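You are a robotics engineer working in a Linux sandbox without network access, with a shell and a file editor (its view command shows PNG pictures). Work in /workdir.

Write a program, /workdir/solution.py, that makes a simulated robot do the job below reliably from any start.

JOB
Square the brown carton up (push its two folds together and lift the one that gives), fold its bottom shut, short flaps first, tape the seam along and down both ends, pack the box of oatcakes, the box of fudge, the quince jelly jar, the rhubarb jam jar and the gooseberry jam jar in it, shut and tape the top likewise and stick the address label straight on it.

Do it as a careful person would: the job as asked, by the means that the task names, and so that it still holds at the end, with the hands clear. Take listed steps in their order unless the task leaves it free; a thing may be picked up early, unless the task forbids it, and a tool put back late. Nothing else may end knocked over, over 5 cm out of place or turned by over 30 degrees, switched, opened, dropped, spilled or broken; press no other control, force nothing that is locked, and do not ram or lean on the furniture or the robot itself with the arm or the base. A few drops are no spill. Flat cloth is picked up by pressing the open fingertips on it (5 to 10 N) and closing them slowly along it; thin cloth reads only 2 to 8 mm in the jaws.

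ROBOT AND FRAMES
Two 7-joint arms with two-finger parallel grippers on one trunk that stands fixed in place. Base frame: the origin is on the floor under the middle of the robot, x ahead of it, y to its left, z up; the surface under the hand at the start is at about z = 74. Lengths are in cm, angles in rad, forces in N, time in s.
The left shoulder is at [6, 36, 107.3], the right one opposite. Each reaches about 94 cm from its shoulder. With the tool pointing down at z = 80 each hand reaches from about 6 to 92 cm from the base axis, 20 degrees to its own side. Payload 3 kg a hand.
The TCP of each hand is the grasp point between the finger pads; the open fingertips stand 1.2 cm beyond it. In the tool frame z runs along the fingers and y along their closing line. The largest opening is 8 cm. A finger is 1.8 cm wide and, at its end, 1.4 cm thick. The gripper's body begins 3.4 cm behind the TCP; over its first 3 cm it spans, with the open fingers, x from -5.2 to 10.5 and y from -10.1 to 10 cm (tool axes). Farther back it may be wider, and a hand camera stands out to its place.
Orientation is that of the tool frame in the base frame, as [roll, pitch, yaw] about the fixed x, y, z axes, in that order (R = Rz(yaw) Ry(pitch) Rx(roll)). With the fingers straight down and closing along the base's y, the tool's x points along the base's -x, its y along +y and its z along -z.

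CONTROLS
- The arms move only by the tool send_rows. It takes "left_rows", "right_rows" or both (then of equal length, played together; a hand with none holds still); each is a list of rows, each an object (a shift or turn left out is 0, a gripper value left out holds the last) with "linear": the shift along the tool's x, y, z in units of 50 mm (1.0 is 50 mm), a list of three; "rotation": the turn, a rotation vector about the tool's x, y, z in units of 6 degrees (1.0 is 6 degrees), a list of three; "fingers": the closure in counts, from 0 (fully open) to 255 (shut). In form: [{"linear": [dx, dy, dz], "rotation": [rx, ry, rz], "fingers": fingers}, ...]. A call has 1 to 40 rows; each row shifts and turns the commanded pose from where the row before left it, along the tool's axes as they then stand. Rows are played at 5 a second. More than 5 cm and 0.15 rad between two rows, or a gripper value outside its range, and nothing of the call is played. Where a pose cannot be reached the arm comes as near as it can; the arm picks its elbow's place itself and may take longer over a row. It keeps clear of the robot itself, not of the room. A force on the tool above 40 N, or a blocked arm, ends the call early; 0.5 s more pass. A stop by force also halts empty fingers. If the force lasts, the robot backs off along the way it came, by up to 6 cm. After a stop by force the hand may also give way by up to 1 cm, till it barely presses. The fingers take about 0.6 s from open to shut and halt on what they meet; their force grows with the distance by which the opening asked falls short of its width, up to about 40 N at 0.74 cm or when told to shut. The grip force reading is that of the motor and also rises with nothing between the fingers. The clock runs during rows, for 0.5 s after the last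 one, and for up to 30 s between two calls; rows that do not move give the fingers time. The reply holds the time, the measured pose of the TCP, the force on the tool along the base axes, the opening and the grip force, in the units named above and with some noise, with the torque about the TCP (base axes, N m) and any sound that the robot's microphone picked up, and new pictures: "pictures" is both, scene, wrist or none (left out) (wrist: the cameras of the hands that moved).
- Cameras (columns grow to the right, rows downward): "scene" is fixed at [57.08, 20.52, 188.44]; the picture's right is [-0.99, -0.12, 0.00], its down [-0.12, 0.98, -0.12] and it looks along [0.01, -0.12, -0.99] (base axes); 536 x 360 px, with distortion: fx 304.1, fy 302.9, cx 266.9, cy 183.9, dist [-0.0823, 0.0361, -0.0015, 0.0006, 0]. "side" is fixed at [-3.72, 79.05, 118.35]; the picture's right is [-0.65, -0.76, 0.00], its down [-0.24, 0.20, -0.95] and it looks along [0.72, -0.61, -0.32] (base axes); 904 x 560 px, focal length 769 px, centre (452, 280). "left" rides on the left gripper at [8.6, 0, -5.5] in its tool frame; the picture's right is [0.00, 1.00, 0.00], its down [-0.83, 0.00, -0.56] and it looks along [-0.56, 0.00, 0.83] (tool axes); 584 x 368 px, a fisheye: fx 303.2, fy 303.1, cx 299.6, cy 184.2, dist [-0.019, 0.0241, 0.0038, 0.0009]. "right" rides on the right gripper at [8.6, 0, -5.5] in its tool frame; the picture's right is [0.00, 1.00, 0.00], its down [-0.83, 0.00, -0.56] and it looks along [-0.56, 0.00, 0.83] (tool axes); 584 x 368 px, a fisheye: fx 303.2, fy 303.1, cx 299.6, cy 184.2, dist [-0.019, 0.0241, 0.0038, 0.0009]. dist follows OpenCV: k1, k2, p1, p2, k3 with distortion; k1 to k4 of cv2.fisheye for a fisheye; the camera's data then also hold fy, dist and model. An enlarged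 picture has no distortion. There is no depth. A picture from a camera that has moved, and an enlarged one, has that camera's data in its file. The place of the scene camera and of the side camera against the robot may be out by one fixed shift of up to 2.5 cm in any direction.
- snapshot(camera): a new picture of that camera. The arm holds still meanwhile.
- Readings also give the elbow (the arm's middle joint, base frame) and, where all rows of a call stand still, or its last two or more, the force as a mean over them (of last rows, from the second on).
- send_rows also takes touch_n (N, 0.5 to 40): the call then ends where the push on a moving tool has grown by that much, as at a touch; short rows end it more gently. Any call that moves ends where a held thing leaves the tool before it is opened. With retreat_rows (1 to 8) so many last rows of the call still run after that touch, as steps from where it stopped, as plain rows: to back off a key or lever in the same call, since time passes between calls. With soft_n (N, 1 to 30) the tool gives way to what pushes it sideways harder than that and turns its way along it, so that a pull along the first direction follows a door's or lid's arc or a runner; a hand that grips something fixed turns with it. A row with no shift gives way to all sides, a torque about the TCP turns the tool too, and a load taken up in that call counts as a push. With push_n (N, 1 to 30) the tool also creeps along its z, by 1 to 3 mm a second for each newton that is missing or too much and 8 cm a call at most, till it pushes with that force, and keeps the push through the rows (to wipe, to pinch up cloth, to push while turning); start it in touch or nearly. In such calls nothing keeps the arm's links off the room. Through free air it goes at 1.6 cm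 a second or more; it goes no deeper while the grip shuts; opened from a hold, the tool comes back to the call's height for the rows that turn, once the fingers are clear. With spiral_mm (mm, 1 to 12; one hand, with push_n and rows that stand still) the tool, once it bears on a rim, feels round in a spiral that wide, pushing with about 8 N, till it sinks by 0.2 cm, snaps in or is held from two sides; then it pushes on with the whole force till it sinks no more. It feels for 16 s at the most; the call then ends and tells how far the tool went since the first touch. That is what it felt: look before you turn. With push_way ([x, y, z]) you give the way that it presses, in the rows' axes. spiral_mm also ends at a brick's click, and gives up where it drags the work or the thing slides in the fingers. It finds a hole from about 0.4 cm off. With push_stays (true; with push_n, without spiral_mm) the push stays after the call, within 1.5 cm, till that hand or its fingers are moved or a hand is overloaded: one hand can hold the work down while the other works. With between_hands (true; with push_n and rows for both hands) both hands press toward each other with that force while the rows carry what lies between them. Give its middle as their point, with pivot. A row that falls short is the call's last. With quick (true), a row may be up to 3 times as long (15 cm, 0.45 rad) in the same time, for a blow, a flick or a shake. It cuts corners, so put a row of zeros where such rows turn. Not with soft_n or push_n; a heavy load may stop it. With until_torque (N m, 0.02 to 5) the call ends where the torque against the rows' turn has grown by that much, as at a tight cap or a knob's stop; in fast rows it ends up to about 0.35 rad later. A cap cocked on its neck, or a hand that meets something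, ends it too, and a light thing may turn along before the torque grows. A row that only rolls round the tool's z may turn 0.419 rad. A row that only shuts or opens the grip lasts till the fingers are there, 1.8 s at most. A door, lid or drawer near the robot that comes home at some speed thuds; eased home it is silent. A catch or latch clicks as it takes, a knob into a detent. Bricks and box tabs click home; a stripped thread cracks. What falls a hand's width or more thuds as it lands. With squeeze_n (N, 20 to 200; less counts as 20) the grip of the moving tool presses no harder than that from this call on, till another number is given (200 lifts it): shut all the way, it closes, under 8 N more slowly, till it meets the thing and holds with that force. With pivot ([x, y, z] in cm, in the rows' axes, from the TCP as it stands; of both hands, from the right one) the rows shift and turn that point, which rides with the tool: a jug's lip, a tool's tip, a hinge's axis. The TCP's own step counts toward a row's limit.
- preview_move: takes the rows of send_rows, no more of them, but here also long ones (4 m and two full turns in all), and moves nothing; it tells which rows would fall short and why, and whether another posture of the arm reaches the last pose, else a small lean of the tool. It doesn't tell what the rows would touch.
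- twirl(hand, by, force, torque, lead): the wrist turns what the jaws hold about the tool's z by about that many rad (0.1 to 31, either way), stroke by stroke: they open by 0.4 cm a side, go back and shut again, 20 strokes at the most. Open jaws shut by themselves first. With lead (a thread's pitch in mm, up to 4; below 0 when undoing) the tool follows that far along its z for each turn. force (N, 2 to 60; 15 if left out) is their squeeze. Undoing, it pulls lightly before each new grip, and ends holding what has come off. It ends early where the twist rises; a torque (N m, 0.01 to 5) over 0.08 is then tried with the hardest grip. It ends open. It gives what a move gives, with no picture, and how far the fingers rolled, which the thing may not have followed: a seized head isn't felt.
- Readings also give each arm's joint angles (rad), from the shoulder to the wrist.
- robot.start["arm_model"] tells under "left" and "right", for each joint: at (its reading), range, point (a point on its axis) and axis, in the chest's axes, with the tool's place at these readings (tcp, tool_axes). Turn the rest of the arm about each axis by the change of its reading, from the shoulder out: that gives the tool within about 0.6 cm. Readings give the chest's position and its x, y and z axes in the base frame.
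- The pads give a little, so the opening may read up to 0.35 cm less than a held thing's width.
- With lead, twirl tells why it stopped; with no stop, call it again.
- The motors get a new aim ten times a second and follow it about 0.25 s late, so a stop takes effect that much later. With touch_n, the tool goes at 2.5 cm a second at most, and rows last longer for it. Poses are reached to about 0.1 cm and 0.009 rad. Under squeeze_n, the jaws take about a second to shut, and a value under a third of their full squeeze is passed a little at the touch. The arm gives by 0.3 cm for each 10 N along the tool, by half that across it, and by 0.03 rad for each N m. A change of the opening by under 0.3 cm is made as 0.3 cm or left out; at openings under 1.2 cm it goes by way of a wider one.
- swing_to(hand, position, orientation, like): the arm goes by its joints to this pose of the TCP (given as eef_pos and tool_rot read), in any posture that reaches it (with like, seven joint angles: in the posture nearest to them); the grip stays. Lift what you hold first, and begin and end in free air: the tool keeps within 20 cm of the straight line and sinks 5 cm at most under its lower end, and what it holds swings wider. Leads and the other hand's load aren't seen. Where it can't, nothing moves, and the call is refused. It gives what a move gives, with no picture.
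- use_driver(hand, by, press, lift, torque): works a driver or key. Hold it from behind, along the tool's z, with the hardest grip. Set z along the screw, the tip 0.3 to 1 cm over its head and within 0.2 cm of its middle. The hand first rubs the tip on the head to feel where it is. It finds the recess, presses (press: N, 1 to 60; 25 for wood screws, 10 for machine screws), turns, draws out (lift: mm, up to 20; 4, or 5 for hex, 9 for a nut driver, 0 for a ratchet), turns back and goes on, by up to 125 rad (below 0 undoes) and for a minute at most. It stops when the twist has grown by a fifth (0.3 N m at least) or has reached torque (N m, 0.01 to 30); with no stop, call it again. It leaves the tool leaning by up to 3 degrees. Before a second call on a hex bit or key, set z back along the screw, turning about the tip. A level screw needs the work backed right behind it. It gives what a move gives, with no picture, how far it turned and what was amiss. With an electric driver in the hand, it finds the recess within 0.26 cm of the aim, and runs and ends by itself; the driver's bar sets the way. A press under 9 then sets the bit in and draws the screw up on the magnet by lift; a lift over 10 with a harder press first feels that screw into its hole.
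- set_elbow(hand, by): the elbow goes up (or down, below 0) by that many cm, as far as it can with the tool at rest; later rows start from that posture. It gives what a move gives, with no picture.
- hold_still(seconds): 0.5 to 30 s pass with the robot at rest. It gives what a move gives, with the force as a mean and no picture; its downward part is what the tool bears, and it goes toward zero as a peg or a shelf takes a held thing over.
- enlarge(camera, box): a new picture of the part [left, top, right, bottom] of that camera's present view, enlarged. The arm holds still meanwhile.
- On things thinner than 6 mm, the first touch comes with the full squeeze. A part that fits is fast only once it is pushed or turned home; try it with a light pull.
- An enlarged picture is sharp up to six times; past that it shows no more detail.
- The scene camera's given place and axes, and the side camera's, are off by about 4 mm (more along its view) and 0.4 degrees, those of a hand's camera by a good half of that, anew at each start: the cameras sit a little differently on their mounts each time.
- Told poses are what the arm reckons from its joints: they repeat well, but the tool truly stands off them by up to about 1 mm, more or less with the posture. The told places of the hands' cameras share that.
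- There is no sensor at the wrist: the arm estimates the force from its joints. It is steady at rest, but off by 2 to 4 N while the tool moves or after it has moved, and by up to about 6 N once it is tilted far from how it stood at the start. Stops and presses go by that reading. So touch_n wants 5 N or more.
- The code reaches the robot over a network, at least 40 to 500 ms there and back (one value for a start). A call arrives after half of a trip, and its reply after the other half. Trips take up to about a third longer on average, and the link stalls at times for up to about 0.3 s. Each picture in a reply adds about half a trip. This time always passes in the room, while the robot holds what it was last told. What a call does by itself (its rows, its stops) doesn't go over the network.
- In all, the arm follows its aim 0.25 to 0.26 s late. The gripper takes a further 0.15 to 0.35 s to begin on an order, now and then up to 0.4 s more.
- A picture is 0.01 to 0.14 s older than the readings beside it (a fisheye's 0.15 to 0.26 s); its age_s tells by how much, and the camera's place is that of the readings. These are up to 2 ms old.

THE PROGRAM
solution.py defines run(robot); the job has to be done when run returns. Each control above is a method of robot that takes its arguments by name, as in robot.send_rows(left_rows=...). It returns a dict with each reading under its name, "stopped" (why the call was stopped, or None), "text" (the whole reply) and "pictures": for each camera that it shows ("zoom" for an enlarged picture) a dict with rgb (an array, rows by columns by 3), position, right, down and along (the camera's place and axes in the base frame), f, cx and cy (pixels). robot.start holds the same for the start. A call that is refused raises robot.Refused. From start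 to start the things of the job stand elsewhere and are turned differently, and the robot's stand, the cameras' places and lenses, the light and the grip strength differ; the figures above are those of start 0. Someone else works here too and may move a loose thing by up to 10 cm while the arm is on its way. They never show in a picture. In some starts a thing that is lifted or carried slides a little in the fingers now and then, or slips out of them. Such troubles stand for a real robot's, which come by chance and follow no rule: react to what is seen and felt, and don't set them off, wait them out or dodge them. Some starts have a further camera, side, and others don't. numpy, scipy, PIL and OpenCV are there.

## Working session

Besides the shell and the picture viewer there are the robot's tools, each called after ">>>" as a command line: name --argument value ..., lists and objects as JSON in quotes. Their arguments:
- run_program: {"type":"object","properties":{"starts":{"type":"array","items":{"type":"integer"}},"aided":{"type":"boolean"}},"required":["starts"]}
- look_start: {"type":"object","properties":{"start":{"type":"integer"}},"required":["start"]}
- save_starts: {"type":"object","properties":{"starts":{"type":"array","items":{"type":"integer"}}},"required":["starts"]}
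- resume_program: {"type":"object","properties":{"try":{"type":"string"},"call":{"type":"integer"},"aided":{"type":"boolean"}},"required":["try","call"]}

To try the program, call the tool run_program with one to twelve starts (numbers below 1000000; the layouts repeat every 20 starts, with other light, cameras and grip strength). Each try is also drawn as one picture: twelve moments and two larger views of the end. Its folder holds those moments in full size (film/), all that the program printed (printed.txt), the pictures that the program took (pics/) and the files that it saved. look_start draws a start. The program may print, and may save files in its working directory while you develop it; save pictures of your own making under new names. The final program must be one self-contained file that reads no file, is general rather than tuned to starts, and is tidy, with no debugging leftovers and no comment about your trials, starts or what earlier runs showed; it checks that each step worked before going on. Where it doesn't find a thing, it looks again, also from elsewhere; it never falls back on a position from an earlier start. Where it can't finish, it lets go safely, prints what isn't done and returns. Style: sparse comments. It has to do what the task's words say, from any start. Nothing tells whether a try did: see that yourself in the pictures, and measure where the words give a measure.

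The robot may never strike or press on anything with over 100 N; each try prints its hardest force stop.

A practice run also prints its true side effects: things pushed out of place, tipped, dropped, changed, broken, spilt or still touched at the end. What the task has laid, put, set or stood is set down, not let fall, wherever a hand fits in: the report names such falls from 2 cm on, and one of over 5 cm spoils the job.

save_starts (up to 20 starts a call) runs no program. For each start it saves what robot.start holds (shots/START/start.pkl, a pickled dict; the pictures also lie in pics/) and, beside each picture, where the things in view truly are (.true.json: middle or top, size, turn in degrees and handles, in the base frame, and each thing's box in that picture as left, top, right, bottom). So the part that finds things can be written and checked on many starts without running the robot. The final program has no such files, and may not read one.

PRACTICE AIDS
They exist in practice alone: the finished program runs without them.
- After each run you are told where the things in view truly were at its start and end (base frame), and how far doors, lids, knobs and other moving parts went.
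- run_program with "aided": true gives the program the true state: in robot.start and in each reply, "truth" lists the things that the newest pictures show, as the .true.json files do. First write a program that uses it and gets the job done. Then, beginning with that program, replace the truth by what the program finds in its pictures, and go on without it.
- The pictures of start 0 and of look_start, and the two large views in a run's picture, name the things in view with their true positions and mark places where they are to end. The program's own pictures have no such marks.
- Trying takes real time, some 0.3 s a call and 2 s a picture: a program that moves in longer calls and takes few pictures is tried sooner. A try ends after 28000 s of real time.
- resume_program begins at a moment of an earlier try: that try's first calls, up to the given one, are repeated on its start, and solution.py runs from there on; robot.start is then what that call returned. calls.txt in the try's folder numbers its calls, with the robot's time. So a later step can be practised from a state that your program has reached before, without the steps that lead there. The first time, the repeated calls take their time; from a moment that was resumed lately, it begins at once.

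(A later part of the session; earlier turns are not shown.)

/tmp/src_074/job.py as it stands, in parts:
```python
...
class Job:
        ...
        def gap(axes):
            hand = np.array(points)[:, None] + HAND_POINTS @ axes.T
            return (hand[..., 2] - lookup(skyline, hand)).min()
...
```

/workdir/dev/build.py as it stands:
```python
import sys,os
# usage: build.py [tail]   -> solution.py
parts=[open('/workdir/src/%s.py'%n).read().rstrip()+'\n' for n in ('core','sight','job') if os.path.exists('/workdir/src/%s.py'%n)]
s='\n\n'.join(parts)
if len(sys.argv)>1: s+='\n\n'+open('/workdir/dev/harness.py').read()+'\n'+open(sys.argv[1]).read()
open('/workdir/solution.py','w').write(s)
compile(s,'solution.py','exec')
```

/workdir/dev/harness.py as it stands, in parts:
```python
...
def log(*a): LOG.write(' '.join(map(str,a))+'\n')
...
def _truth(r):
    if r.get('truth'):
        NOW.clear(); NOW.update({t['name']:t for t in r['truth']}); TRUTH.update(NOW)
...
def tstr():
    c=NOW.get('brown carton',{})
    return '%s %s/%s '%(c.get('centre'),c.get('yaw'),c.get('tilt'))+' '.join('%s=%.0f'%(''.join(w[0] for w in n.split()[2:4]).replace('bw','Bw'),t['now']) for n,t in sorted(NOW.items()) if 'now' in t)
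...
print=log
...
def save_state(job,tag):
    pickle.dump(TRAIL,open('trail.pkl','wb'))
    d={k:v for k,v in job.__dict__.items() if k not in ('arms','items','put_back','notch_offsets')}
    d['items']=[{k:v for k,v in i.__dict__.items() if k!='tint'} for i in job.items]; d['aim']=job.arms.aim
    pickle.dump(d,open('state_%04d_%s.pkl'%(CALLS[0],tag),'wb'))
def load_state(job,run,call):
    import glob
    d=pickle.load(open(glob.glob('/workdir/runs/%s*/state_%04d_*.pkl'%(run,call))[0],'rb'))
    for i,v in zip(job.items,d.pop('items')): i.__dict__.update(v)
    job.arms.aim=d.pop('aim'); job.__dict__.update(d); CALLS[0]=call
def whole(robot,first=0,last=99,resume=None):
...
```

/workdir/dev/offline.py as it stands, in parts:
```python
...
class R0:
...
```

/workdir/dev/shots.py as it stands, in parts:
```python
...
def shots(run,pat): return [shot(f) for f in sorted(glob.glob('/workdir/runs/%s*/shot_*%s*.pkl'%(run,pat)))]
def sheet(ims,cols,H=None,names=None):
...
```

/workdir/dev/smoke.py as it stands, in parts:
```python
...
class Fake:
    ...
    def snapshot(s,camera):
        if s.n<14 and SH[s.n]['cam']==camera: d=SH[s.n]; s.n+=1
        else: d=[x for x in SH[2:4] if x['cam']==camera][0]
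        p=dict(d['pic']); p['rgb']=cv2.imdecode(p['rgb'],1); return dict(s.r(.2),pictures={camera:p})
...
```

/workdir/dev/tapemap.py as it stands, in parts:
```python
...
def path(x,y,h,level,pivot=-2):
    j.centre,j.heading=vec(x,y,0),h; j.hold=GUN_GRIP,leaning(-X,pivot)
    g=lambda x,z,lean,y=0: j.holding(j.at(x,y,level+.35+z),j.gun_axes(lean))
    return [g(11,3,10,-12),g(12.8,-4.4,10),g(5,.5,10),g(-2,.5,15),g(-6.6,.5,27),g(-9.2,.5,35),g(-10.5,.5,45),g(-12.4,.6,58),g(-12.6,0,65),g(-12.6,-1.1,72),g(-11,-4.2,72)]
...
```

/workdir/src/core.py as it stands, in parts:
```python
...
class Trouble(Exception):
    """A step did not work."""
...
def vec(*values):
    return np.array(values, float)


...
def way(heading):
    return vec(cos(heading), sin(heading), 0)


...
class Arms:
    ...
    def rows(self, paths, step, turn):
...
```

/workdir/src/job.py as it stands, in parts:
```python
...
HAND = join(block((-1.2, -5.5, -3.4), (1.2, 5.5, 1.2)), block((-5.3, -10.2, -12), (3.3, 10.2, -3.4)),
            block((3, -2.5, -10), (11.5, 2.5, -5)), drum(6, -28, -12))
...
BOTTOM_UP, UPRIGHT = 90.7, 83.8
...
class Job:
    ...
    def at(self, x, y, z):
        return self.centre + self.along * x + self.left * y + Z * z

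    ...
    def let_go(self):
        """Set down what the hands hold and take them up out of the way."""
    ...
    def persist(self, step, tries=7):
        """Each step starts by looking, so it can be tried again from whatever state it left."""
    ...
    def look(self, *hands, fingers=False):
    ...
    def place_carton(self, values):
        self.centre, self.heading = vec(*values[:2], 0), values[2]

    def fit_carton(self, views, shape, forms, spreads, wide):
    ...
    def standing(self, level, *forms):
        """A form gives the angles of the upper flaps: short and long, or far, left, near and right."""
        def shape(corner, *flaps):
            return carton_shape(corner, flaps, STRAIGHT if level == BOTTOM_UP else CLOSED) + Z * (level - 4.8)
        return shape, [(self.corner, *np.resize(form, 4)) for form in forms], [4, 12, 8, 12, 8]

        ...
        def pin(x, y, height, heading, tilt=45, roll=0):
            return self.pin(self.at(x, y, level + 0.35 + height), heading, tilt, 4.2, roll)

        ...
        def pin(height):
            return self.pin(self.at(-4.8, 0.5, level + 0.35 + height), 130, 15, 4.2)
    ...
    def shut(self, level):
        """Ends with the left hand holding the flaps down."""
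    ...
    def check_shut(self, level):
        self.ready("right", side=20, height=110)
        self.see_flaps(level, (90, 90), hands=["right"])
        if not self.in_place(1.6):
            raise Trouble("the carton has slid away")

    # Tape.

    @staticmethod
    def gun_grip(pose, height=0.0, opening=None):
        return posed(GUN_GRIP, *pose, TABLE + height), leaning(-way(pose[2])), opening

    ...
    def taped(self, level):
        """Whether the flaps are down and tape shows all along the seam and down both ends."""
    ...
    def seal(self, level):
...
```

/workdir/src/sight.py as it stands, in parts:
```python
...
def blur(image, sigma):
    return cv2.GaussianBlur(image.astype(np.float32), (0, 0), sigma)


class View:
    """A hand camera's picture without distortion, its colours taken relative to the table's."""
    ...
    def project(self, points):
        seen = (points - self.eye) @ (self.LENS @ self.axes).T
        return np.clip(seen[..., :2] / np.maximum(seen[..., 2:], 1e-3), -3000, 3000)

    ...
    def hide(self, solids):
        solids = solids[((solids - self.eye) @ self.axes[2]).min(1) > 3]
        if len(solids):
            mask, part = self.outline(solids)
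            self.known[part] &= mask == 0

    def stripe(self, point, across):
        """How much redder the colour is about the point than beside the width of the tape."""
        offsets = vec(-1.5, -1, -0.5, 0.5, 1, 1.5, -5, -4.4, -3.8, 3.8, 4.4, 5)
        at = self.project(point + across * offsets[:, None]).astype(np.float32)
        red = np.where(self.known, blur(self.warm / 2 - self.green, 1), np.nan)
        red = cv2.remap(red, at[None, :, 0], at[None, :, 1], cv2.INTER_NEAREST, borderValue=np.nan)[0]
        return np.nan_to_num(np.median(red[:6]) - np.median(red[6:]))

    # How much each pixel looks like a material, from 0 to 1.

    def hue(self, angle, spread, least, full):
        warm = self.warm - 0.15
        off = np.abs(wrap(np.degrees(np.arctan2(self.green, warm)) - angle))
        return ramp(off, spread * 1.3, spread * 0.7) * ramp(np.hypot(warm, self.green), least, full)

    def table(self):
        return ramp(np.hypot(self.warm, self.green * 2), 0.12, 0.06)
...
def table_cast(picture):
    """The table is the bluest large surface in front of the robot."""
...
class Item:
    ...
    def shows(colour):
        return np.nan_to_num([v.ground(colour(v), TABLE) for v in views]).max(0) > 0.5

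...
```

View /tmp/m.png

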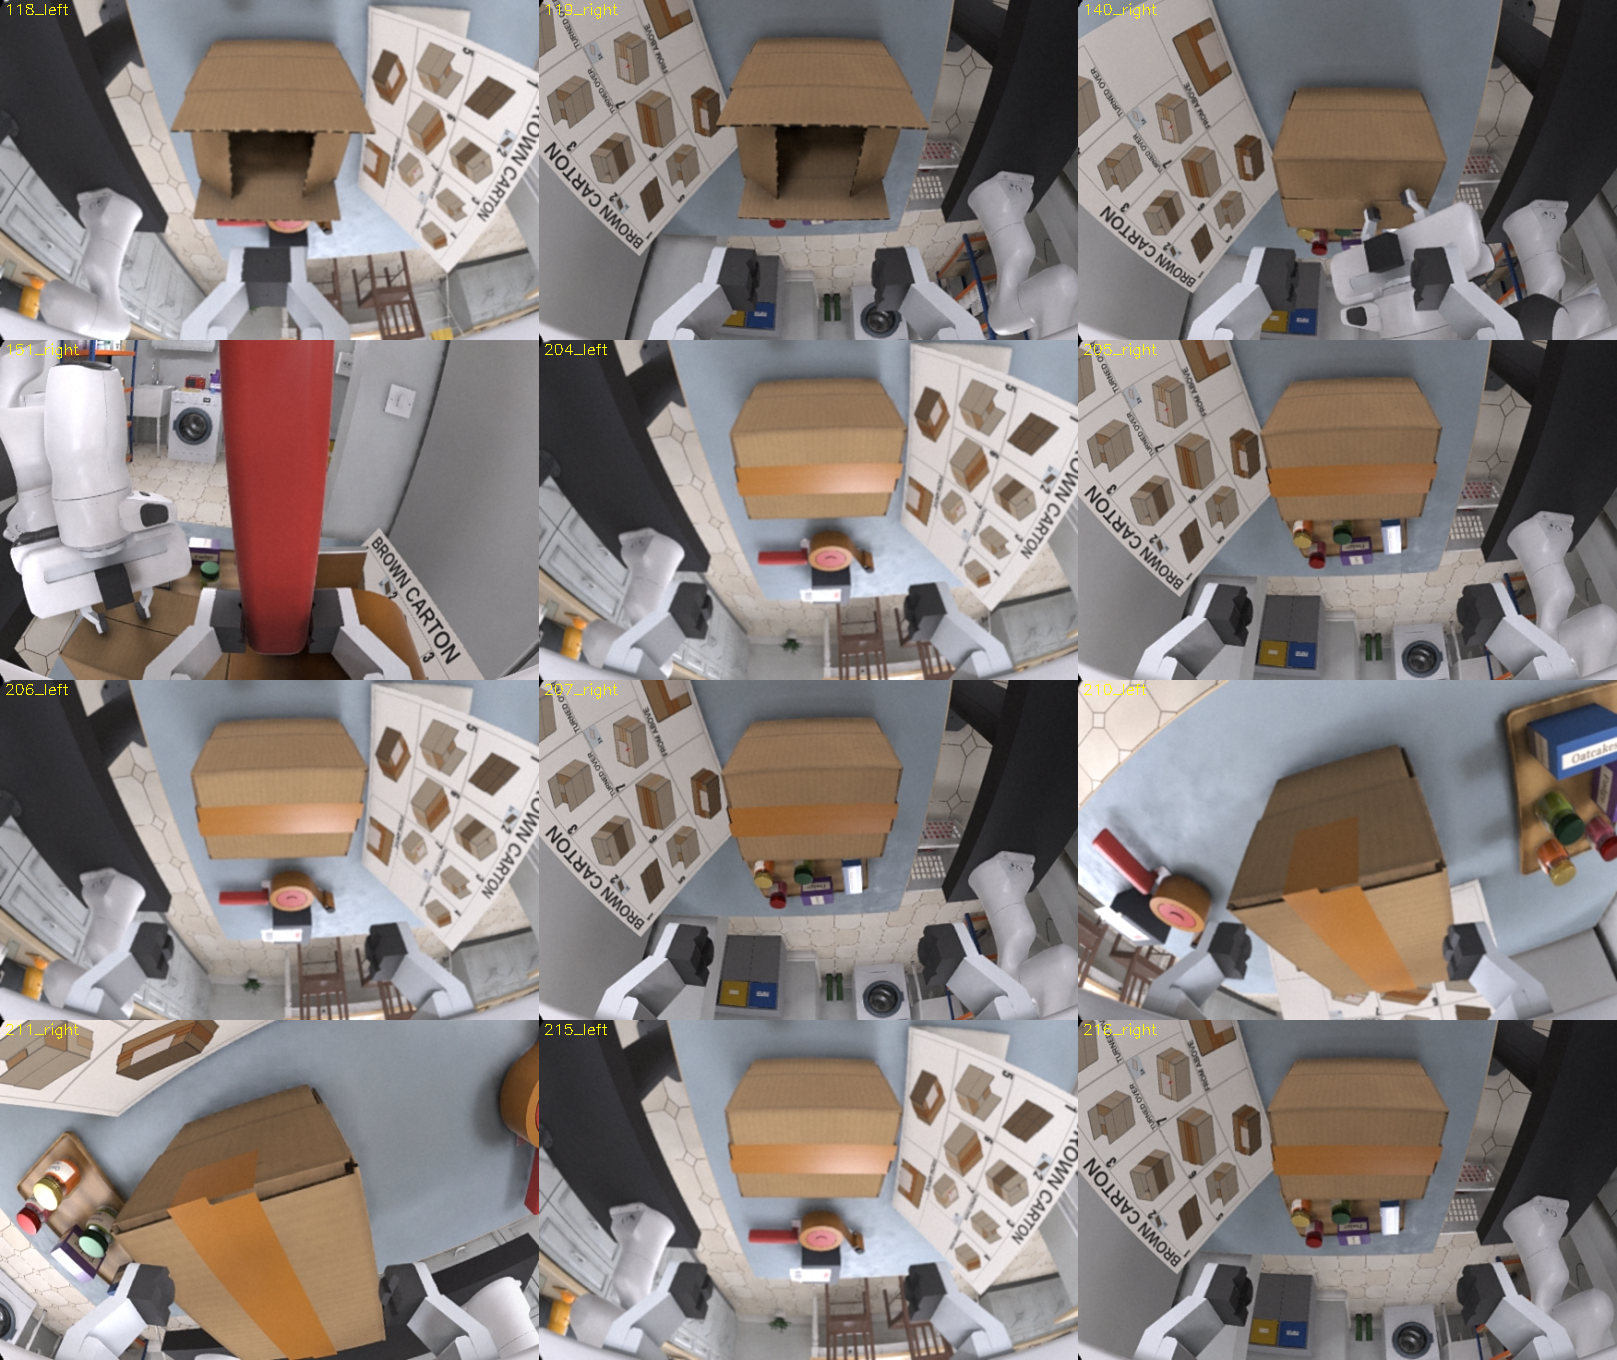

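```bash
cd /workdir && ls runs/*/shot_*check_shut* | wc -l; ls runs/*/shot_*check_shut* | cut -d/ -f2 | cut -d_ -f1 | uniq -c | tr '\n' ' '; cat > /tmp/t.py <<'EOF'
_fold=Job.fold_long_flaps
def fold_logged(self,*a):
    go=self.arms.go
    def go2(*p,**k):
        r=go(*p,**k); _truth(self.arms.robot._r.snapshot(camera='scene')); log('   true',tstr()); return r
    self.arms.go=go2
    try: return _fold(self,*a)
    finally: del self.arms.go
Job.fold_long_flaps=fold_logged
def trial(robot):
    job=whole(robot,0,4); save_state(job,'x'); job.shut(BOTTOM_UP)
EOF
python3 dev/build.py /tmp/t.py
```

```text
137
      2 063       8 064       1 065      29 069      19 074      33 077      25 078      20 083 
```

>>> run_program --starts '[166]' --aided true

```text
start 166: the program ran to its end; ended at 201 s after 116 calls; force stops 0; side effects: parcel back bottom is still touched; parcel front bottom is still touched; picture: runs/099_start166/film.png
truly, at the start (base frame, cm): brown carton middle [64.8, 3.3, 74.2], turned -100.0 degrees; box of oatcakes middle [76.0, 37.4, 77.4], turned -81.0 degrees; brown carton inside top [60.6, 4.1, 81.3], turned -100.0 degrees; box of fudge middle [68.5, 29.1, 77.1], turned -81.0 degrees; quince jelly jar middle [56.4, 36.7, 77.5], turned -81.0 degrees; rhubarb jam jar middle [58.9, 28.0, 77.5], turned -81.0 degrees; gooseberry jam jar middle [65.3, 38.2, 77.5], turned -80.0 degrees; address label middle [61.3, -45.9, 81.5], turned -86.0 degrees; brown carton back bottom flap middle [54.0, -8.9, 75.1], turned to 0.0 degrees (shut 90.0, open 0.0); brown carton right bottom flap middle [53.8, -12.0, 74.4], turned to -0.0 degrees (shut 90.0, open 0.0); brown carton back wall middle [62.2, -10.5, 75.1], turned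 to 178.0 degrees (shut 90.0, open 0.0); brown carton front bottom flap middle [56.5, 4.8, 74.2], turned to 0.0 degrees (shut 90.0, open 0.0); brown carton left bottom flap middle [57.5, 7.7, 74.8], turned to 0.0 degrees (shut 90.0, open 0.0); brown carton back top flap middle [70.5, -12.0, 75.1], turned to 0.0 degrees (shut 90.0, open 0.0); brown carton left wall middle [65.3, 6.3, 74.8], turned to 2.0 degrees (shut 90.0, open 0.0); red tape gun middle [60.6, -30.4, 76.9], turned 0.0 degrees
truly, at the end (base frame, cm): brown carton middle [61.5, 7.9, 85.9], turned 176.0 degrees; box of oatcakes middle [76.0, 37.4, 77.4], turned -81.0 degrees; brown carton inside top [61.0, 0.7, 90.1], turned 176.0 degrees; box of fudge middle [68.5, 29.1, 77.1], turned -81.0 degrees; quince jelly jar middle [56.4, 36.7, 77.5], turned -81.0 degrees; rhubarb jam jar middle [58.9, 28.0, 77.5], turned -81.0 degrees; gooseberry jam jar middle [65.3, 38.2, 77.5], turned -80.0 degrees; address label middle [61.3, -45.9, 81.5], turned -86.0 degrees; brown carton right bottom flap middle [54.1, 1.1, 90.3], turned to 89.7 degrees (shut 90.0, open 0.0); brown carton back bottom flap middle [60.1, -2.8, 90.7], turned to 90.0 degrees (shut 90.0, open 0.0); brown carton front bottom flap middle [61.2, 4.3, 90.7], turned to 90.0 degrees (shut 90.0, open 0.0); brown carton right wall middle [50.5, 1.5, 85.9], turned to 87.6 degrees (shut 90.0, open 0.0); brown carton back wall middle [59.9, -6.4, 85.9], turned to 92.4 degrees (shut 90.0, open 0.0); brown carton left bottom flap middle [67.3, 0.4, 90.3], turned to 89.7 degrees (shut 90.0, open 0.0); brown carton right top flap middle [50.5, 1.5, 77.9], turned to -0.0 degrees (shut 90.0, open 0.0); brown carton back top flap middle [59.9, -6.2, 77.5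], turned to 2.5 degrees (shut 90.0, open 0.0)
truly, parts that move: brown carton back bottom flap turns from 90 (shut) to 0 (open) degrees: 0 at the start, -2 to 90 on the way, 90 at the end; brown carton right bottom flap turns from 90 (shut) to 0 (open) degrees: -0 at the start, -0.1 to 103.7 on the way, 89.7 at the end; brown carton back wall turns from 90 (shut) to 0 (open) degrees: 178 at the start, 45.1 to 178 on the way, 92.4 at the end; brown carton front bottom flap turns from 90 (shut) to 0 (open) degrees: 0 at the start, -1.4 to 90 on the way, 90 at the end; brown carton left bottom flap turns from 90 (shut) to 0 (open) degrees: 0 at the start, 0 to 102 on the way, 89.7 at the end; brown carton back top flap turns from 90 (shut) to 0 (open) degrees: 0 at the start, -0.2 to 4.4 on the way, 2.5 at the end; brown carton left wall turns from 90 (shut) to 0 (open) degrees: 2 at the start, 2 to 134.9 on the way, 87.6 at the end; brown carton right wall turns from 90 (shut) to 0 (open) degrees: 2 at the start, 2 to 87.6 on the way, 87.6 at the end
```

```bash
cd /workdir && cp backup/solution_098.py solution.py; d=$(ls -d runs/099*); sed -n '/=== END/,$p' $d/log.txt | cut -c1-260
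```

```text
=== END call 64 t=120
#65 ready:784 t=122
#66 ready:784 t=123
SEE [59.    1.05  0.04] -> [59.01  1.07  0.14] 0 [75.  1.  5. -0. -0.] [574 0.000 0.10] cpu 0.8 | true [60.8, 8.0, 85.9] 180.0/90 bb=-0 bt=-0 Bw=104 fb=0 lb=0 lw=76 rb=-0 rw=76
#69 aside:787 t=126 R[ 59.1 -22.9 112. ] F[ 0 -1 -1] w4.24
#70 crease_short_flap:1134 t=128 L[48.8  3.1 99.6] F[-2  0  0] w0.00
#71 crease_short_flap:1135 t=134 L[55.9  3.1 90.4] F[0 0 3] w0.00 | [60.2, 8.4, 85.9] 177.0/90 bb=-2 ft=2 rb=104
#72 crease_short_flap:1136 t=138 L[ 54.    3.1 102.7] F[0 0 0] w0.00 | [60.2, 8.4, 85.9] 178.0/90 bb=-2 Bw=94 lw=86 rb=52 rw=86
#73 rise:255 t=138 L[ 54.    3.1 106. ] F[1 0 0] w0.00
#74 ready:784 t=140 L[ 58.9  14.1 114. ] F[-1 -1 -1] w0.00
#75 ready:784 t=142 R[ 59.1 -12.1 114. ] F[0 0 0] w4.24 | [60.2, 8.4, 85.9] 178.0/90 bb=-2 Bw=94 ft=2 lw=86 rb=52 rw=86
SEE [59.01  1.07  0.14] -> [59.46  1.23 -2.93] 0 [86. 38.  4. 42. -0.] [464 0.001 0.18] cpu 0.8 | true [60.2, 8.4, 85.9] 178.0/90 bb=-2 bt=-0 Bw=94 fb=0 ft=2 lb=0 lw=86 rb=52
#78 aside:787 t=145 R[ 58.2 -22.5 112. ] F[ 0 -1 -2] w4.24 | [60.2, 8.4, 85.9] 178.0/90 bb=-2 Bw=94 ft=2 lw=86 rb=52
#79 crease_short_flap:1134 t=147 L[69.8  2.7 99.6] F[ 0 -1  0] w0.00
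#80 crease_short_flap:1135 t=154 L[62.7  3.  90.5] F[0 0 4] w0.00 | [60.1, 8.2, 85.9] 177.0/90 bb=-2 lb=102 rb=61
#81 crease_short_flap:1136 t=157 L[ 64.6   3.  102.7] F[-1  0  1] w0.00 | [60.1, 8.2, 85.9] 177.0/90 bb=-2 lb=51 rb=52
#82 rise:255 t=158 L[ 64.6   3.  106. ] F[0 0 1] w0.00
#83 ready:784 t=160 L[ 60.1  14.2 114. ] F[-2  0  0] w0.00
#84 ready:784 t=162 R[ 58.8 -11.8 114. ] F[ 0 -1 -2] w4.24
SEE [59.46  1.23 -2.93] -> [59.21  1.07 -2.91] 0 [86. 48. -1. 55. -3.] [502 0.002 0.07] cpu 0.8 | true [60.1, 8.2, 85.9] 177.0/90 bb=-2 bt=1 Bw=93 fb=-1 ft=0 lb=51 lw=87 rb=52
#87 aside:787 t=165 R[ 58.  -22.8 112. ] F[ 1  0 -1] w4.24
#88 go2:2069 t=167 L[59.3  4.6 97.6] F[ 0 -1  1] w7.99
   true [60.1, 8.2, 85.9] 177.0/90 bb=-2 Bw=93 fb=-1 ft=0 lb=51 lw=87 rb=52 rt=-0
#89 go2:2069 t=169 L[59.4  4.6 92. ] F[-2  0  5] w7.97 | [61.6, 8.2, 85.9] 176.0/90 lb=88 rb=87
   true [61.6, 8.2, 85.9] 176.0/90 bb=-1 bt=1 Bw=93 fb=-1 ft=0 lb=88 lw=87 rb=87
#90 go2:2069 t=172 R[62.8 -6.6 99.8] F[ 0  0 -1] w4.24
   true [61.6, 8.2, 85.9] 176.0/90 bb=-1 bt=1 Bw=93 fb=-1 ft=0 lb=88 lw=87 rb=87
#91 go2:2069 t=175 R[63.1 -2.9 97.2] F[ 1 -2  6] w4.24 | [61.6, 8.2, 85.9] 176.0/90 bb=38 lb=89 rb=88
   true [61.6, 8.2, 85.9] 176.0/90 bb=38 bt=1 Bw=93 fb=-1 ft=1 lb=89 lw=87 rb=88
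#92 go2:2069 t=178 L[ 59.7  11.  103.6] F[ 0 -1  0] w4.21 | [61.6, 8.3, 85.9] 176.0/90 bb=38 lb=82 rb=88
   true [61.6, 8.3, 85.9] 176.0/90 bb=38 bt=0 Bw=93 fb=-1 lb=82 lt=0 lw=87 rb=88
#93 go2:2069 t=180 R[63.2 -0.6 92.7] F[1 1 4] w4.21 | [61.5, 8.2, 85.9] 176.0/90 bb=87 lb=89
   true [61.5, 8.2, 85.9] 176.0/90 bb=87 bt=1 Bw=93 fb=-1 lb=89 lt=0 lw=87 rb=90
#94 go2:2069 t=182 L[54.5  8.9 99.8] F[-1  0  0] w4.21 | [61.5, 8.2, 85.9] 176.0/90 bb=88 lb=89
   true [61.5, 8.2, 85.9] 176.0/90 bb=88 bt=1 Bw=93 fb=-1 lb=89 lt=0 lw=87 rb=90
#95 go2:2069 t=186 L[54.4  4.1 96.3] F[-3  1  5] w4.19 | [61.5, 8.1, 85.9] 176.0/90 bb=88 fb=51 lb=89
   true [61.5, 8.1, 85.9] 176.0/90 bb=88 bt=1 Bw=93 fb=51 lb=89 lt=0 lw=87 rb=90
#96 go2:2069 t=189 R[63.  -2.1 92.4] F[0 3 4] w4.24 | [61.5, 7.7, 85.9] 176.0/90 bt=4 fb=49
   true [61.5, 7.7, 85.9] 176.0/90 bb=90 bt=4 Bw=93 fb=49 lb=90 lt=0 lw=87 rb=90
#97 go2:2069 t=192 L[55.   1.4 93.5] F[ 1 -1  4] w4.21 | [61.5, 7.9, 85.9] 176.0/90 bt=3 Bw=92 fb=81 lw=88
   true [61.5, 7.9, 85.9] 176.0/90 bb=90 bt=3 Bw=92 fb=81 lb=90 lt=0 lw=88 rb=90
#98 go2:2069 t=194 L[54.8  1.2 92.5] F[ 0 -2  5] w4.21 | [61.5, 7.9, 85.9] 176.0/90 bt=3 Bw=92 fb=88 lw=88
   true [61.5, 7.9, 85.9] 176.0/90 bb=90 bt=3 Bw=92 fb=88 lb=90 lt=0 lw=88 rb=90
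#99 go2:2069 t=195 L[54.8  1.2 92.3] F[ 0 -2  8] w4.21 | [61.5, 7.9, 85.9] 176.0/90 bt=3 Bw=92 lw=88
   true [61.5, 7.9, 85.9] 176.0/90 bb=90 bt=3 Bw=92 fb=90 lb=90 lt=0 lw=88 rb=90
#100 go2:2069 t=198 R[ 62.5 -11.3 104.6] F[ 0  1 -2] w4.24
   true [61.5, 7.9, 85.9] 176.0/90 bb=90 bt=3 Bw=92 fb=90 ft=0 lb=90 lw=88 rb=90
#101 rise:255 t=199 R[ 62.5 -11.3 106. ] F[-1  1 -2] w4.24
#102 ready:784 t=201 R[ 58.2 -18.9 110. ] F[ 1  0 -1] w4.24 | [61.5, 7.9, 85.9] 176.0/90 bt=2 Bw=92 lw=88
SEE [59.21  1.07 -2.91] -> [60.17  0.96 -4.62] 0 [91. 91. 90. 90. 93.] [159 0.003 0.03] cpu 0.5 | true [61.5, 7.9, 85.9] 176.0/90 bb=90 bt=2 Bw=92 fb=90 lb=90 rb=90 rt=-0 rw=88
```

```bash
cd /workdir
cat dev/offline.py dev/shots.py | head -70; cat runs/098_start166/pics/128_right.json; nproc
```

```text
import os,sys,pickle,glob,numpy as np,cv2
os.makedirs('/tmp/off_start30',exist_ok=True); os.chdir('/tmp/off_start30')
exec(open('/workdir/src/core.py').read()); exec(open('/workdir/src/sight.py').read()); exec(open('/workdir/src/job.py').read()); exec(open('/workdir/dev/harness.py').read())
import builtins; print=builtins.print
class R0:
    def __init__(s,k): s.start=pickle.load(open('/workdir/shots/%d/start.pkl'%(k%20),'rb'))
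def job_of(run,call):
    j=Job(R0(int(run.split('start')[1]))); load_state(j,run,call); return j
import pickle,glob,cv2,numpy as np,os
def shot(f):
    d=pickle.load(open(f,'rb')); d['pic']['rgb']=cv2.imdecode(d['pic']['rgb'],1); d['file']=f; return d
def shots(run,pat): return [shot(f) for f in sorted(glob.glob('/workdir/runs/%s*/shot_*%s*.pkl'%(run,pat)))]
def sheet(ims,cols,H=None,names=None):
    if os.path.exists('/tmp/m.png'): os.remove('/tmp/m.png')
    out=[]
    for k,i in enumerate(ims):
        if i.ndim==2: i=cv2.cvtColor(np.clip(i,0,255).astype(np.uint8),cv2.COLOR_GRAY2RGB)
        i=cv2.cvtColor(np.ascontiguousarray(i),cv2.COLOR_RGB2BGR)
        if H: i=cv2.resize(i,(int(i.shape[1]*H/i.shape[0]),H),interpolation=cv2.INTER_AREA)
        if names: cv2.putText(i,str(names[k]),(4,14),0,0.5,(0,255,255),1)
        out.append(i)
    rows=[np.hstack(out[k:k+cols]) for k in range(0,len(out),cols)]; W=max(r.shape[1] for r in rows)
    cv2.imwrite('/tmp/m.png',np.vstack([np.pad(r,((0,0),(0,W-r.shape[1]),(0,0))) for r in rows]))
def name(d): return d['file'].split('/')[-2][4:].replace('start','')+' '+d['tag']
{"position": [56.99, -28.47, 113.58], "right": [-0.9976, 0.0682, -0.0051], "down": [0.0434, 0.6898, 0.7227], "along": [0.0529, 0.7207, -0.6912], "f": 303.2, "cx": 299.6, "cy": 184.2, "fy": 303.1, "dist": [-0.019, 0.0241, 0.0038, 0.0009], "model": "fisheye", "age_s": 0.179}2
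```

```bash
cd /workdir && cat > dev/gap.py <<'EOF'
exec(open('/workdir/dev/offline.py').read()); exec(open('/workdir/dev/shots.py').read())
import json
def samples(runs):
    for d in sorted(sum([glob.glob('/workdir/runs/%s*'%r) for r in runs],[])):
        first=None
        for f in sorted(glob.glob(d+'/pics/*_right.json')):
            c=json.load(open(f))
            if first is None and int(os.path.basename(f)[:3])>0: first=f
            if abs(c['position'][2]-113.58)<0.25 and abs(c['along'][2]+0.691)<0.015: yield d,first,f
def pic(f):
    c=json.load(open(f)); c['rgb']=cv2.imread(f[:-4]+'png')[...,::-1]; return c
def load(d,first,f):
    job=Job(R0(int(d.split('start')[1].split('_')[0]))); p=pic(f)
    job.heading=math.degrees(math.atan2(-p['right'][1],-p['right'][0])); job.corner=87
    job.centre=(vec(*p['position'])+way(job.heading+90)*29.55)*(1,1,0); start=job.centre,job.heading; out=[]
    for level in (BOTTOM_UP,UPRIGHT):
        job.centre,job.heading=start
        v=View(p,table_cast(pic(first))); q,R,_=job.pin(job.at(-4.8,0.5,level-0.35),130,15,4.2); v.hide(HAND@R.T+q)
        out.append((job.fit_carton([v],*job.standing(level,(90,90)),False),level,v))
    fit,level,v=max(out,key=lambda o:o[0].merit)
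    return dict(name=d.split('/')[-1]+' '+os.path.basename(f)[:3],values=fit.values,level=level,start=start,pic=p,cast=table_cast(pic(first)),q=(fit.around,fit.bare))
if __name__=='__main__':
    out=[load(*s) for s in samples(sys.argv[2:])]
    pickle.dump(out,open('/tmp/gap_%s.pkl'%sys.argv[1],'wb')); print(len(out))
EOF
(python3 dev/gap.py a 098 088 089 & python3 dev/gap.py b 084 083 078 077 ; wait) 2>&1 | tail
```

```text
65
96
```

```bash
cd /workdir && cat > dev/gap2.py <<'EOF'
exec(open('/workdir/dev/offline.py').read()); exec(open('/workdir/dev/shots.py').read())
S=sum([pickle.load(open(f,'rb')) for f in sorted(glob.glob('/tmp/gap_*.pkl'))],[]); job=Job(R0(0)); rows=[]; ims=[]
for s in S:
    v=View(s['pic'],s['cast'],True); level=s['level']; job.centre,job.heading=s['start']
    q,R,_=job.pin(job.at(-4.8,0.5,level-0.35),130,15,4.2); v.hide(HAND@R.T+q)
    job.place_carton(s['values'])
    g=np.array([[job.at(x,y,level) for x in np.arange(-11,11,.1)] for y in np.arange(8,-8,-.1)]); at=v.project(g).astype(np.float32)
    L=cv2.remap(v.light,at[...,0],at[...,1],cv2.INTER_LINEAR); K=cv2.remap(v.known.astype(np.uint8),at[...,0],at[...,1],cv2.INTER_NEAREST)
    P=blur(L,2)[30:65]; step=np.median(np.abs(P[:,125:160]-P[:,135:170]).max(1)); 
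    rows.append((step,s['name'],level,s['q'])); ims.append(np.clip((L-np.median(L))*110+150,0,255)*(0.6+0.4*K))
o=np.argsort([-r[0] for r in rows])
for k in o[:14]: print(rows[k])
print(np.percentile([r[0] for r in rows],[50,90,95]))
sheet([ims[k] for k in o[:28]],7,names=['%s %.2f'%(rows[k][1].replace('_start',' '),rows[k][0]) for k in o[:28]])
EOF
python3 dev/gap2.py
```

```text
(np.float32(0.7852514), '098_start166 128', 90.7, (np.float64(0.07538738902931187), np.float64(0.004667782422000405)))
(np.float32(0.079319954), '077_start64 116', 90.7, (np.float64(0.11271987942335644), np.float64(0.0019780947496536912)))
(np.float32(0.07820034), '083_start96 124', 90.7, (np.float64(0.04787029248278288), np.float64(0.00046634311318782085)))
(np.float32(0.07476425), '078_start47 157', 90.7, (np.float64(0.06132231191018406), np.float64(4.9892315421368855e-06)))
(np.float32(0.067117214), '084_start128 405', 83.8, (np.float64(0.0571831613779068), np.float64(0.00039140604427388383)))
(np.float32(0.05575466), '077_start79 587', 90.7, (np.float64(0.1386002894810268), np.float64(0.0)))
(np.float32(0.055626392), '078_start47 431', 83.8, (np.float64(0.03137518130942928), np.float64(0.0)))
(np.float32(0.055404186), '098_start163 495', 83.8, (np.float64(0.1186296283767884), np.float64(0.0)))
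(np.float32(0.052610397), '084_start127 223', 90.7, (np.float64(0.04590167227815551), np.float64(0.001448757435943726)))
(np.float32(0.052218914), '077_start79 226', 90.7, (np.float64(0.15772282005935598), np.float64(0.0)))
(np.float32(0.0494895), '098_start163 249', 90.7, (np.float64(0.11300527584381417), np.float64(0.0)))
(np.float32(0.049017906), '077_start53 409', 83.8, (np.float64(0.02027650874949729), np.float64(0.0005751418907333724)))
(np.float32(0.048728943), '098_start160 393', 83.8, (np.float64(0.011600016625291835), np.float64(0.005080962046896987)))
(np.float32(0.04792452), '098_start169 140', 90.7, (np.float64(0.043545340752156214), np.float64(0.0)))
[0.03 0.05 0.05]
```

View /tmp/m.png

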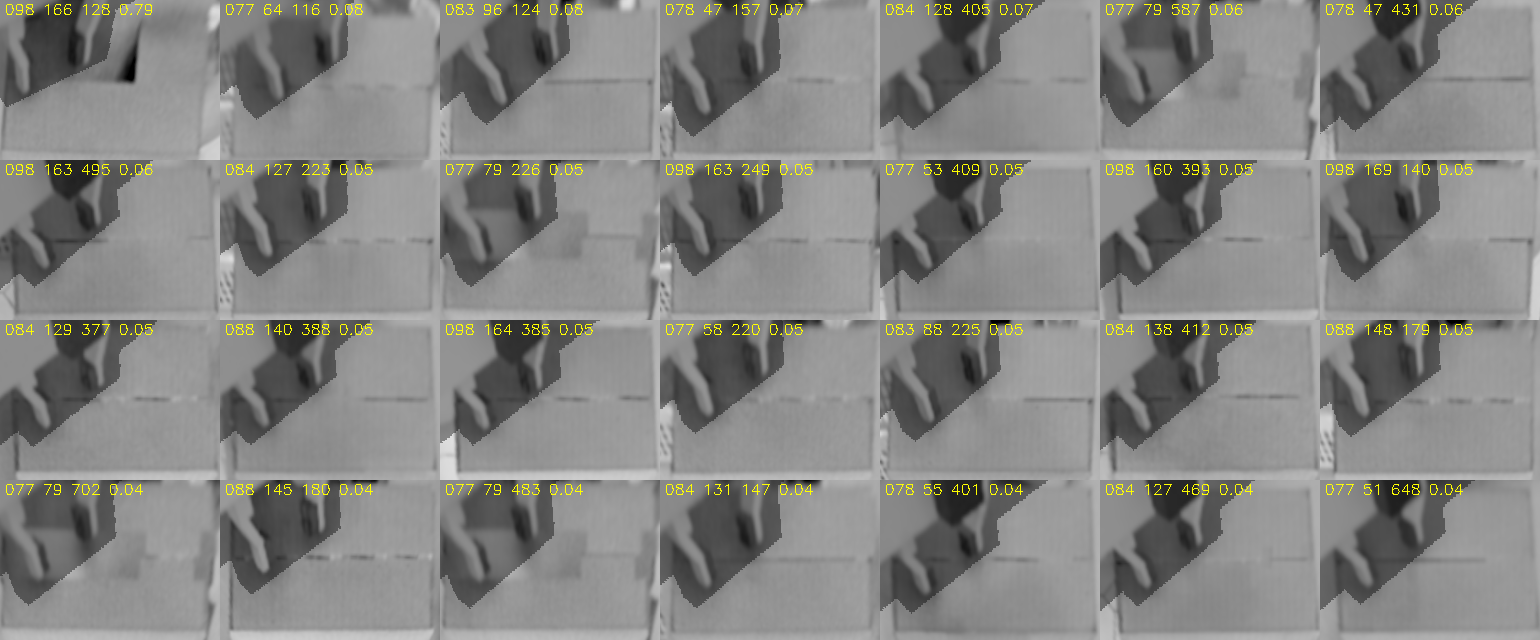

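```bash
cd /workdir && python3 - <<'EOF'
s=open('src/sight.py').read()
s=s.replace('''    # How much each pixel looks like a material''','''    def jump(self, start, end):
        """The sharpest change of brightness along a line."""
        at = self.project(np.linspace(start, end, 19)).astype(np.float32)
        light = cv2.remap(blur(self.light, 1.5), at[None, :, 0], at[None, :, 1], cv2.INTER_LINEAR)[0]
        return np.abs(light[4:] - light[:-4]).max()

    # How much each pixel looks like a material''')
open('src/sight.py','w').write(s)
s=open('src/job.py').read()
s=s.replace('''            raise Trouble("the carton has slid away")

    # Tape.''','''            raise Trouble("the carton has slid away")
        # Unless the left flap covers it, the gap between the short flaps shows.
        view, = self.look("right", fingers=True)
        if np.median([view.jump(self.at(1.5, y, level), self.at(6, y, level)) for y in (1.5, 2.5, 3.5, 4.5)]) > 0.25:
            raise Trouble("the left flap is not down")

    # Tape.''')
open('src/job.py','w').write(s)
EOF
cat > /tmp/g3.py <<'EOF'
exec(open('/workdir/dev/gap.py').read().split("if __name__")[0])
S=sum([pickle.load(open(f,'rb')) for f in sorted(glob.glob('/tmp/gap_*.pkl'))],[]); job=Job(R0(0)); rows=[]
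for s in S:
    v=View(s['pic'],s['cast'],True); level=s['level']; job.place_carton(s['values'])
    rows.append((round(float(np.median([v.jump(job.at(1.5,y,level),job.at(6,y,level)) for y in (1.5,2.5,3.5,4.5)])),2),s['name']))
print(sorted(rows)[-5:])
d='/workdir/runs/098_start169/pics/'
cast={'left':table_cast(pic(d+'004_left.json')),'right':table_cast(pic(d+'005_right.json'))}
def V(n,f=False): return View(pic(d+n+'.json'),cast[n[4:]],f)
for a,b,c,e in (('206_left','207_right','210_left','211_right'),('294_left','295_right','297_left','298_right')):
    views=[V(a),V(b)]; job.centre=(views[0].eye+views[1].eye)/2*(1,1,0); job.heading=0; job.corner=87
    job.place_carton(job.fit_carton(views,*job.standing(BOTTOM_UP,(90,90)),False).values); left,right=V(c,True),V(e,True)
    spots = [([left], -10.35, z) for z in (-1.3, -2.8, -4.2)] + [([right], 10.35, z) for z in (-1.3, -2.8, -4.2)]
    spots += [(views + [left, right], x, 0) for x in np.linspace(-9.1, 9.1, 12)]
    print(np.round([max(view.stripe(job.at(x, 0, BOTTOM_UP + 0.35 + z), job.left) for view in among) for among, x, z in spots],2))
ims=[]
for n in ('210_left','211_right','297_left','298_right'):
    v=V(n,True); x=-10.35 if 'left' in n else 10.35
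    g=np.array([[job.at(x,y,BOTTOM_UP+.35+z) for y in np.arange(-8,8,.04)] for z in np.arange(1,-10,-.04)]); at=v.project(g).astype(np.float32)
    ims.append(cv2.remap((v.warm/2-v.green)*600-80,at[...,0],at[...,1],cv2.INTER_LINEAR))
sheet(ims,4)
EOF
python3 /tmp/g3.py
```

```text
[(0.08, '077_start79 587'), (0.08, '077_start79 702'), (0.08, '083_start96 124'), (0.09, '077_start79 226'), (0.84, '098_start166 128')]
[0.17 0.16 0.16 0.17 0.17 0.16 0.2  0.2  0.21 0.21 0.21 0.21 0.21 0.2  0.2  0.2  0.2  0.2 ]
[0.17 0.16 0.16 0.17 0.15 0.14 0.21 0.21 0.21 0.21 0.21 0.21 0.21 0.2  0.2  0.2  0.2  0.22]
```

View /tmp/m.png

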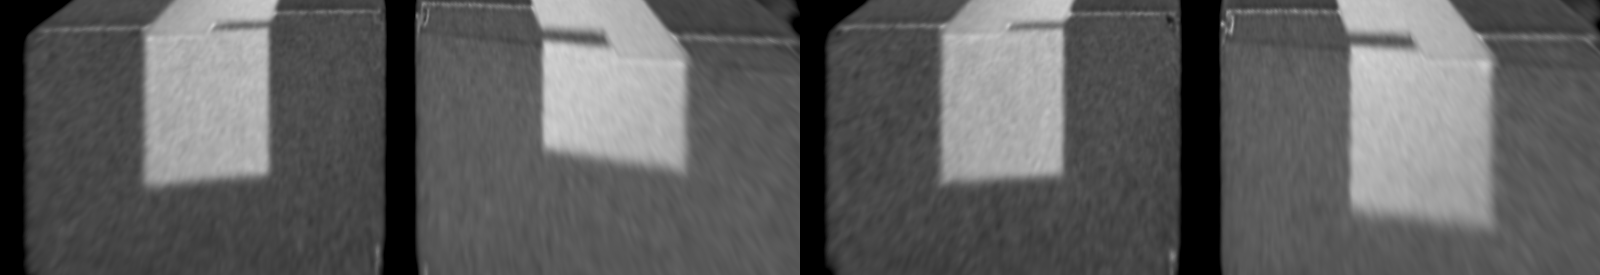

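```bash
cd /workdir; cat > /tmp/t.py <<'EOF'
def trial(robot):
    job=JOB[0]=Job(robot); aim=job.arms.aim; load_state(job,'099_start166',64); job.arms.aim=aim
    job.centre,job.heading,job.corner=vec(59,1,0),-3.9,86; job.creased={(BOTTOM_UP,1),(BOTTOM_UP,-1)}
    try: job.check_shut(BOTTOM_UP)
    except Trouble: job.let_go()
    job.persist(lambda: job.seal(BOTTOM_UP)); log('=== END')
EOF
python3 dev/build.py /tmp/t.py
```

```text
(no output)
```

>>> resume_program --try "098_start166" --call 100 --aided true

```text
start 166: the program ran to its end; ended at 340 s after 86 calls; force stops 0; side effects: none; picture: runs/100_start166/film.png
truly, at the start (base frame, cm): brown carton middle [64.8, 3.3, 74.2], turned -100.0 degrees; box of oatcakes middle [76.0, 37.4, 77.4], turned -81.0 degrees; brown carton inside top [60.6, 4.1, 81.3], turned -100.0 degrees; box of fudge middle [68.5, 29.1, 77.1], turned -81.0 degrees; quince jelly jar middle [56.4, 36.7, 77.5], turned -81.0 degrees; rhubarb jam jar middle [58.9, 28.0, 77.5], turned -81.0 degrees; gooseberry jam jar middle [65.3, 38.2, 77.5], turned -80.0 degrees; address label middle [61.3, -45.9, 81.5], turned -86.0 degrees; brown carton back bottom flap middle [54.0, -8.9, 75.1], turned to 0.0 degrees (shut 90.0, open 0.0); brown carton right bottom flap middle [53.8, -12.0, 74.4], turned to -0.0 degrees (shut 90.0, open 0.0); brown carton back wall middle [62.2, -10.5, 75.1], turned to 178.0 degrees (shut 90.0, open 0.0); brown carton front bottom flap middle [56.5, 4.8, 74.2], turned to 0.0 degrees (shut 90.0, open 0.0); brown carton left bottom flap middle [57.5, 7.7, 74.8], turned to 0.0 degrees (shut 90.0, open 0.0); brown carton back top flap middle [70.5, -12.0, 75.1], turned to 0.0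 degrees (shut 90.0, open 0.0); brown carton left wall middle [65.3, 6.3, 74.8], turned to 2.0 degrees (shut 90.0, open 0.0); red tape gun middle [60.6, -30.4, 76.9], turned 0.0 degrees
truly, at the end (base frame, cm): brown carton middle [58.4, 10.2, 85.9], turned -171.0 degrees; box of oatcakes middle [76.0, 37.4, 77.4], turned -81.0 degrees; brown carton inside top [59.5, 3.1, 90.1], turned -171.0 degrees; box of fudge middle [68.5, 29.1, 77.1], turned -81.0 degrees; quince jelly jar middle [56.4, 36.7, 77.5], turned -81.0 degrees; rhubarb jam jar middle [58.9, 28.0, 77.5], turned -81.0 degrees; gooseberry jam jar middle [65.3, 38.2, 77.5], turned -80.0 degrees; address label middle [61.3, -45.9, 81.5], turned -86.0 degrees; brown carton left bottom flap middle [65.8, 4.2, 90.3], turned to 90.0 degrees (shut 90.0, open 0.0); brown carton right bottom flap middle [52.7, 1.9, 90.3], turned to 90.0 degrees (shut 90.0, open 0.0); brown carton back bottom flap middle [59.5, -0.6, 90.7], turned to 90.3 degrees (shut 90.0, open 0.0); brown carton front bottom flap middle [59.0, 6.6, 90.7], turned to 90.3 degrees (shut 90.0, open 0.0); brown carton left wall middle [69.3, 4.5, 85.9], turned to 87.5 degrees (shut 90.0, open 0.0); brown carton right wall middle [49.2, 1.5, 85.9], turned to 87.5 degrees (shut 90.0, open 0.0); brown carton back wall middle [60.0, -4.1, 85.9], turned to 92.5 degrees (shut 90.0, open 0.0); brown carton left top flap middle [69.3, 4.5, 77.9], turned to 0.0 degrees (shut 90.0, open 0.0)
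truly, parts that move: brown carton back bottom flap turns from 90 (shut) to 0 (open) degrees: 0 at the start, -1.9 to 90.3 on the way, 90.3 at the end; brown carton right bottom flap turns from 90 (shut) to 0 (open) degrees: -0 at the start, -0.1 to 103.6 on the way, 90 at the end; brown carton back wall turns from 90 (shut) to 0 (open) degrees: 178 at the start, 45 to 178 on the way, 92.5 at the end; brown carton front bottom flap turns from 90 (shut) to 0 (open) degrees: 0 at the start, -11.7 to 90.3 on the way, 90.3 at the end; brown carton left bottom flap turns from 90 (shut) to 0 (open) degrees: 0 at the start, 0 to 102.4 on the way, 90 at the end; brown carton back top flap turns from 90 (shut) to 0 (open) degrees: 0 at the start, -0.1 to 4.3 on the way, 1 at the end; brown carton left wall turns from 90 (shut) to 0 (open) degrees: 2 at the start, 2 to 135 on the way, 87.5 at the end; brown carton left top flap turns from 90 (shut) to 0 (open) degrees: 0 at the start, 0 to 0 on the way, 0 at the end
```

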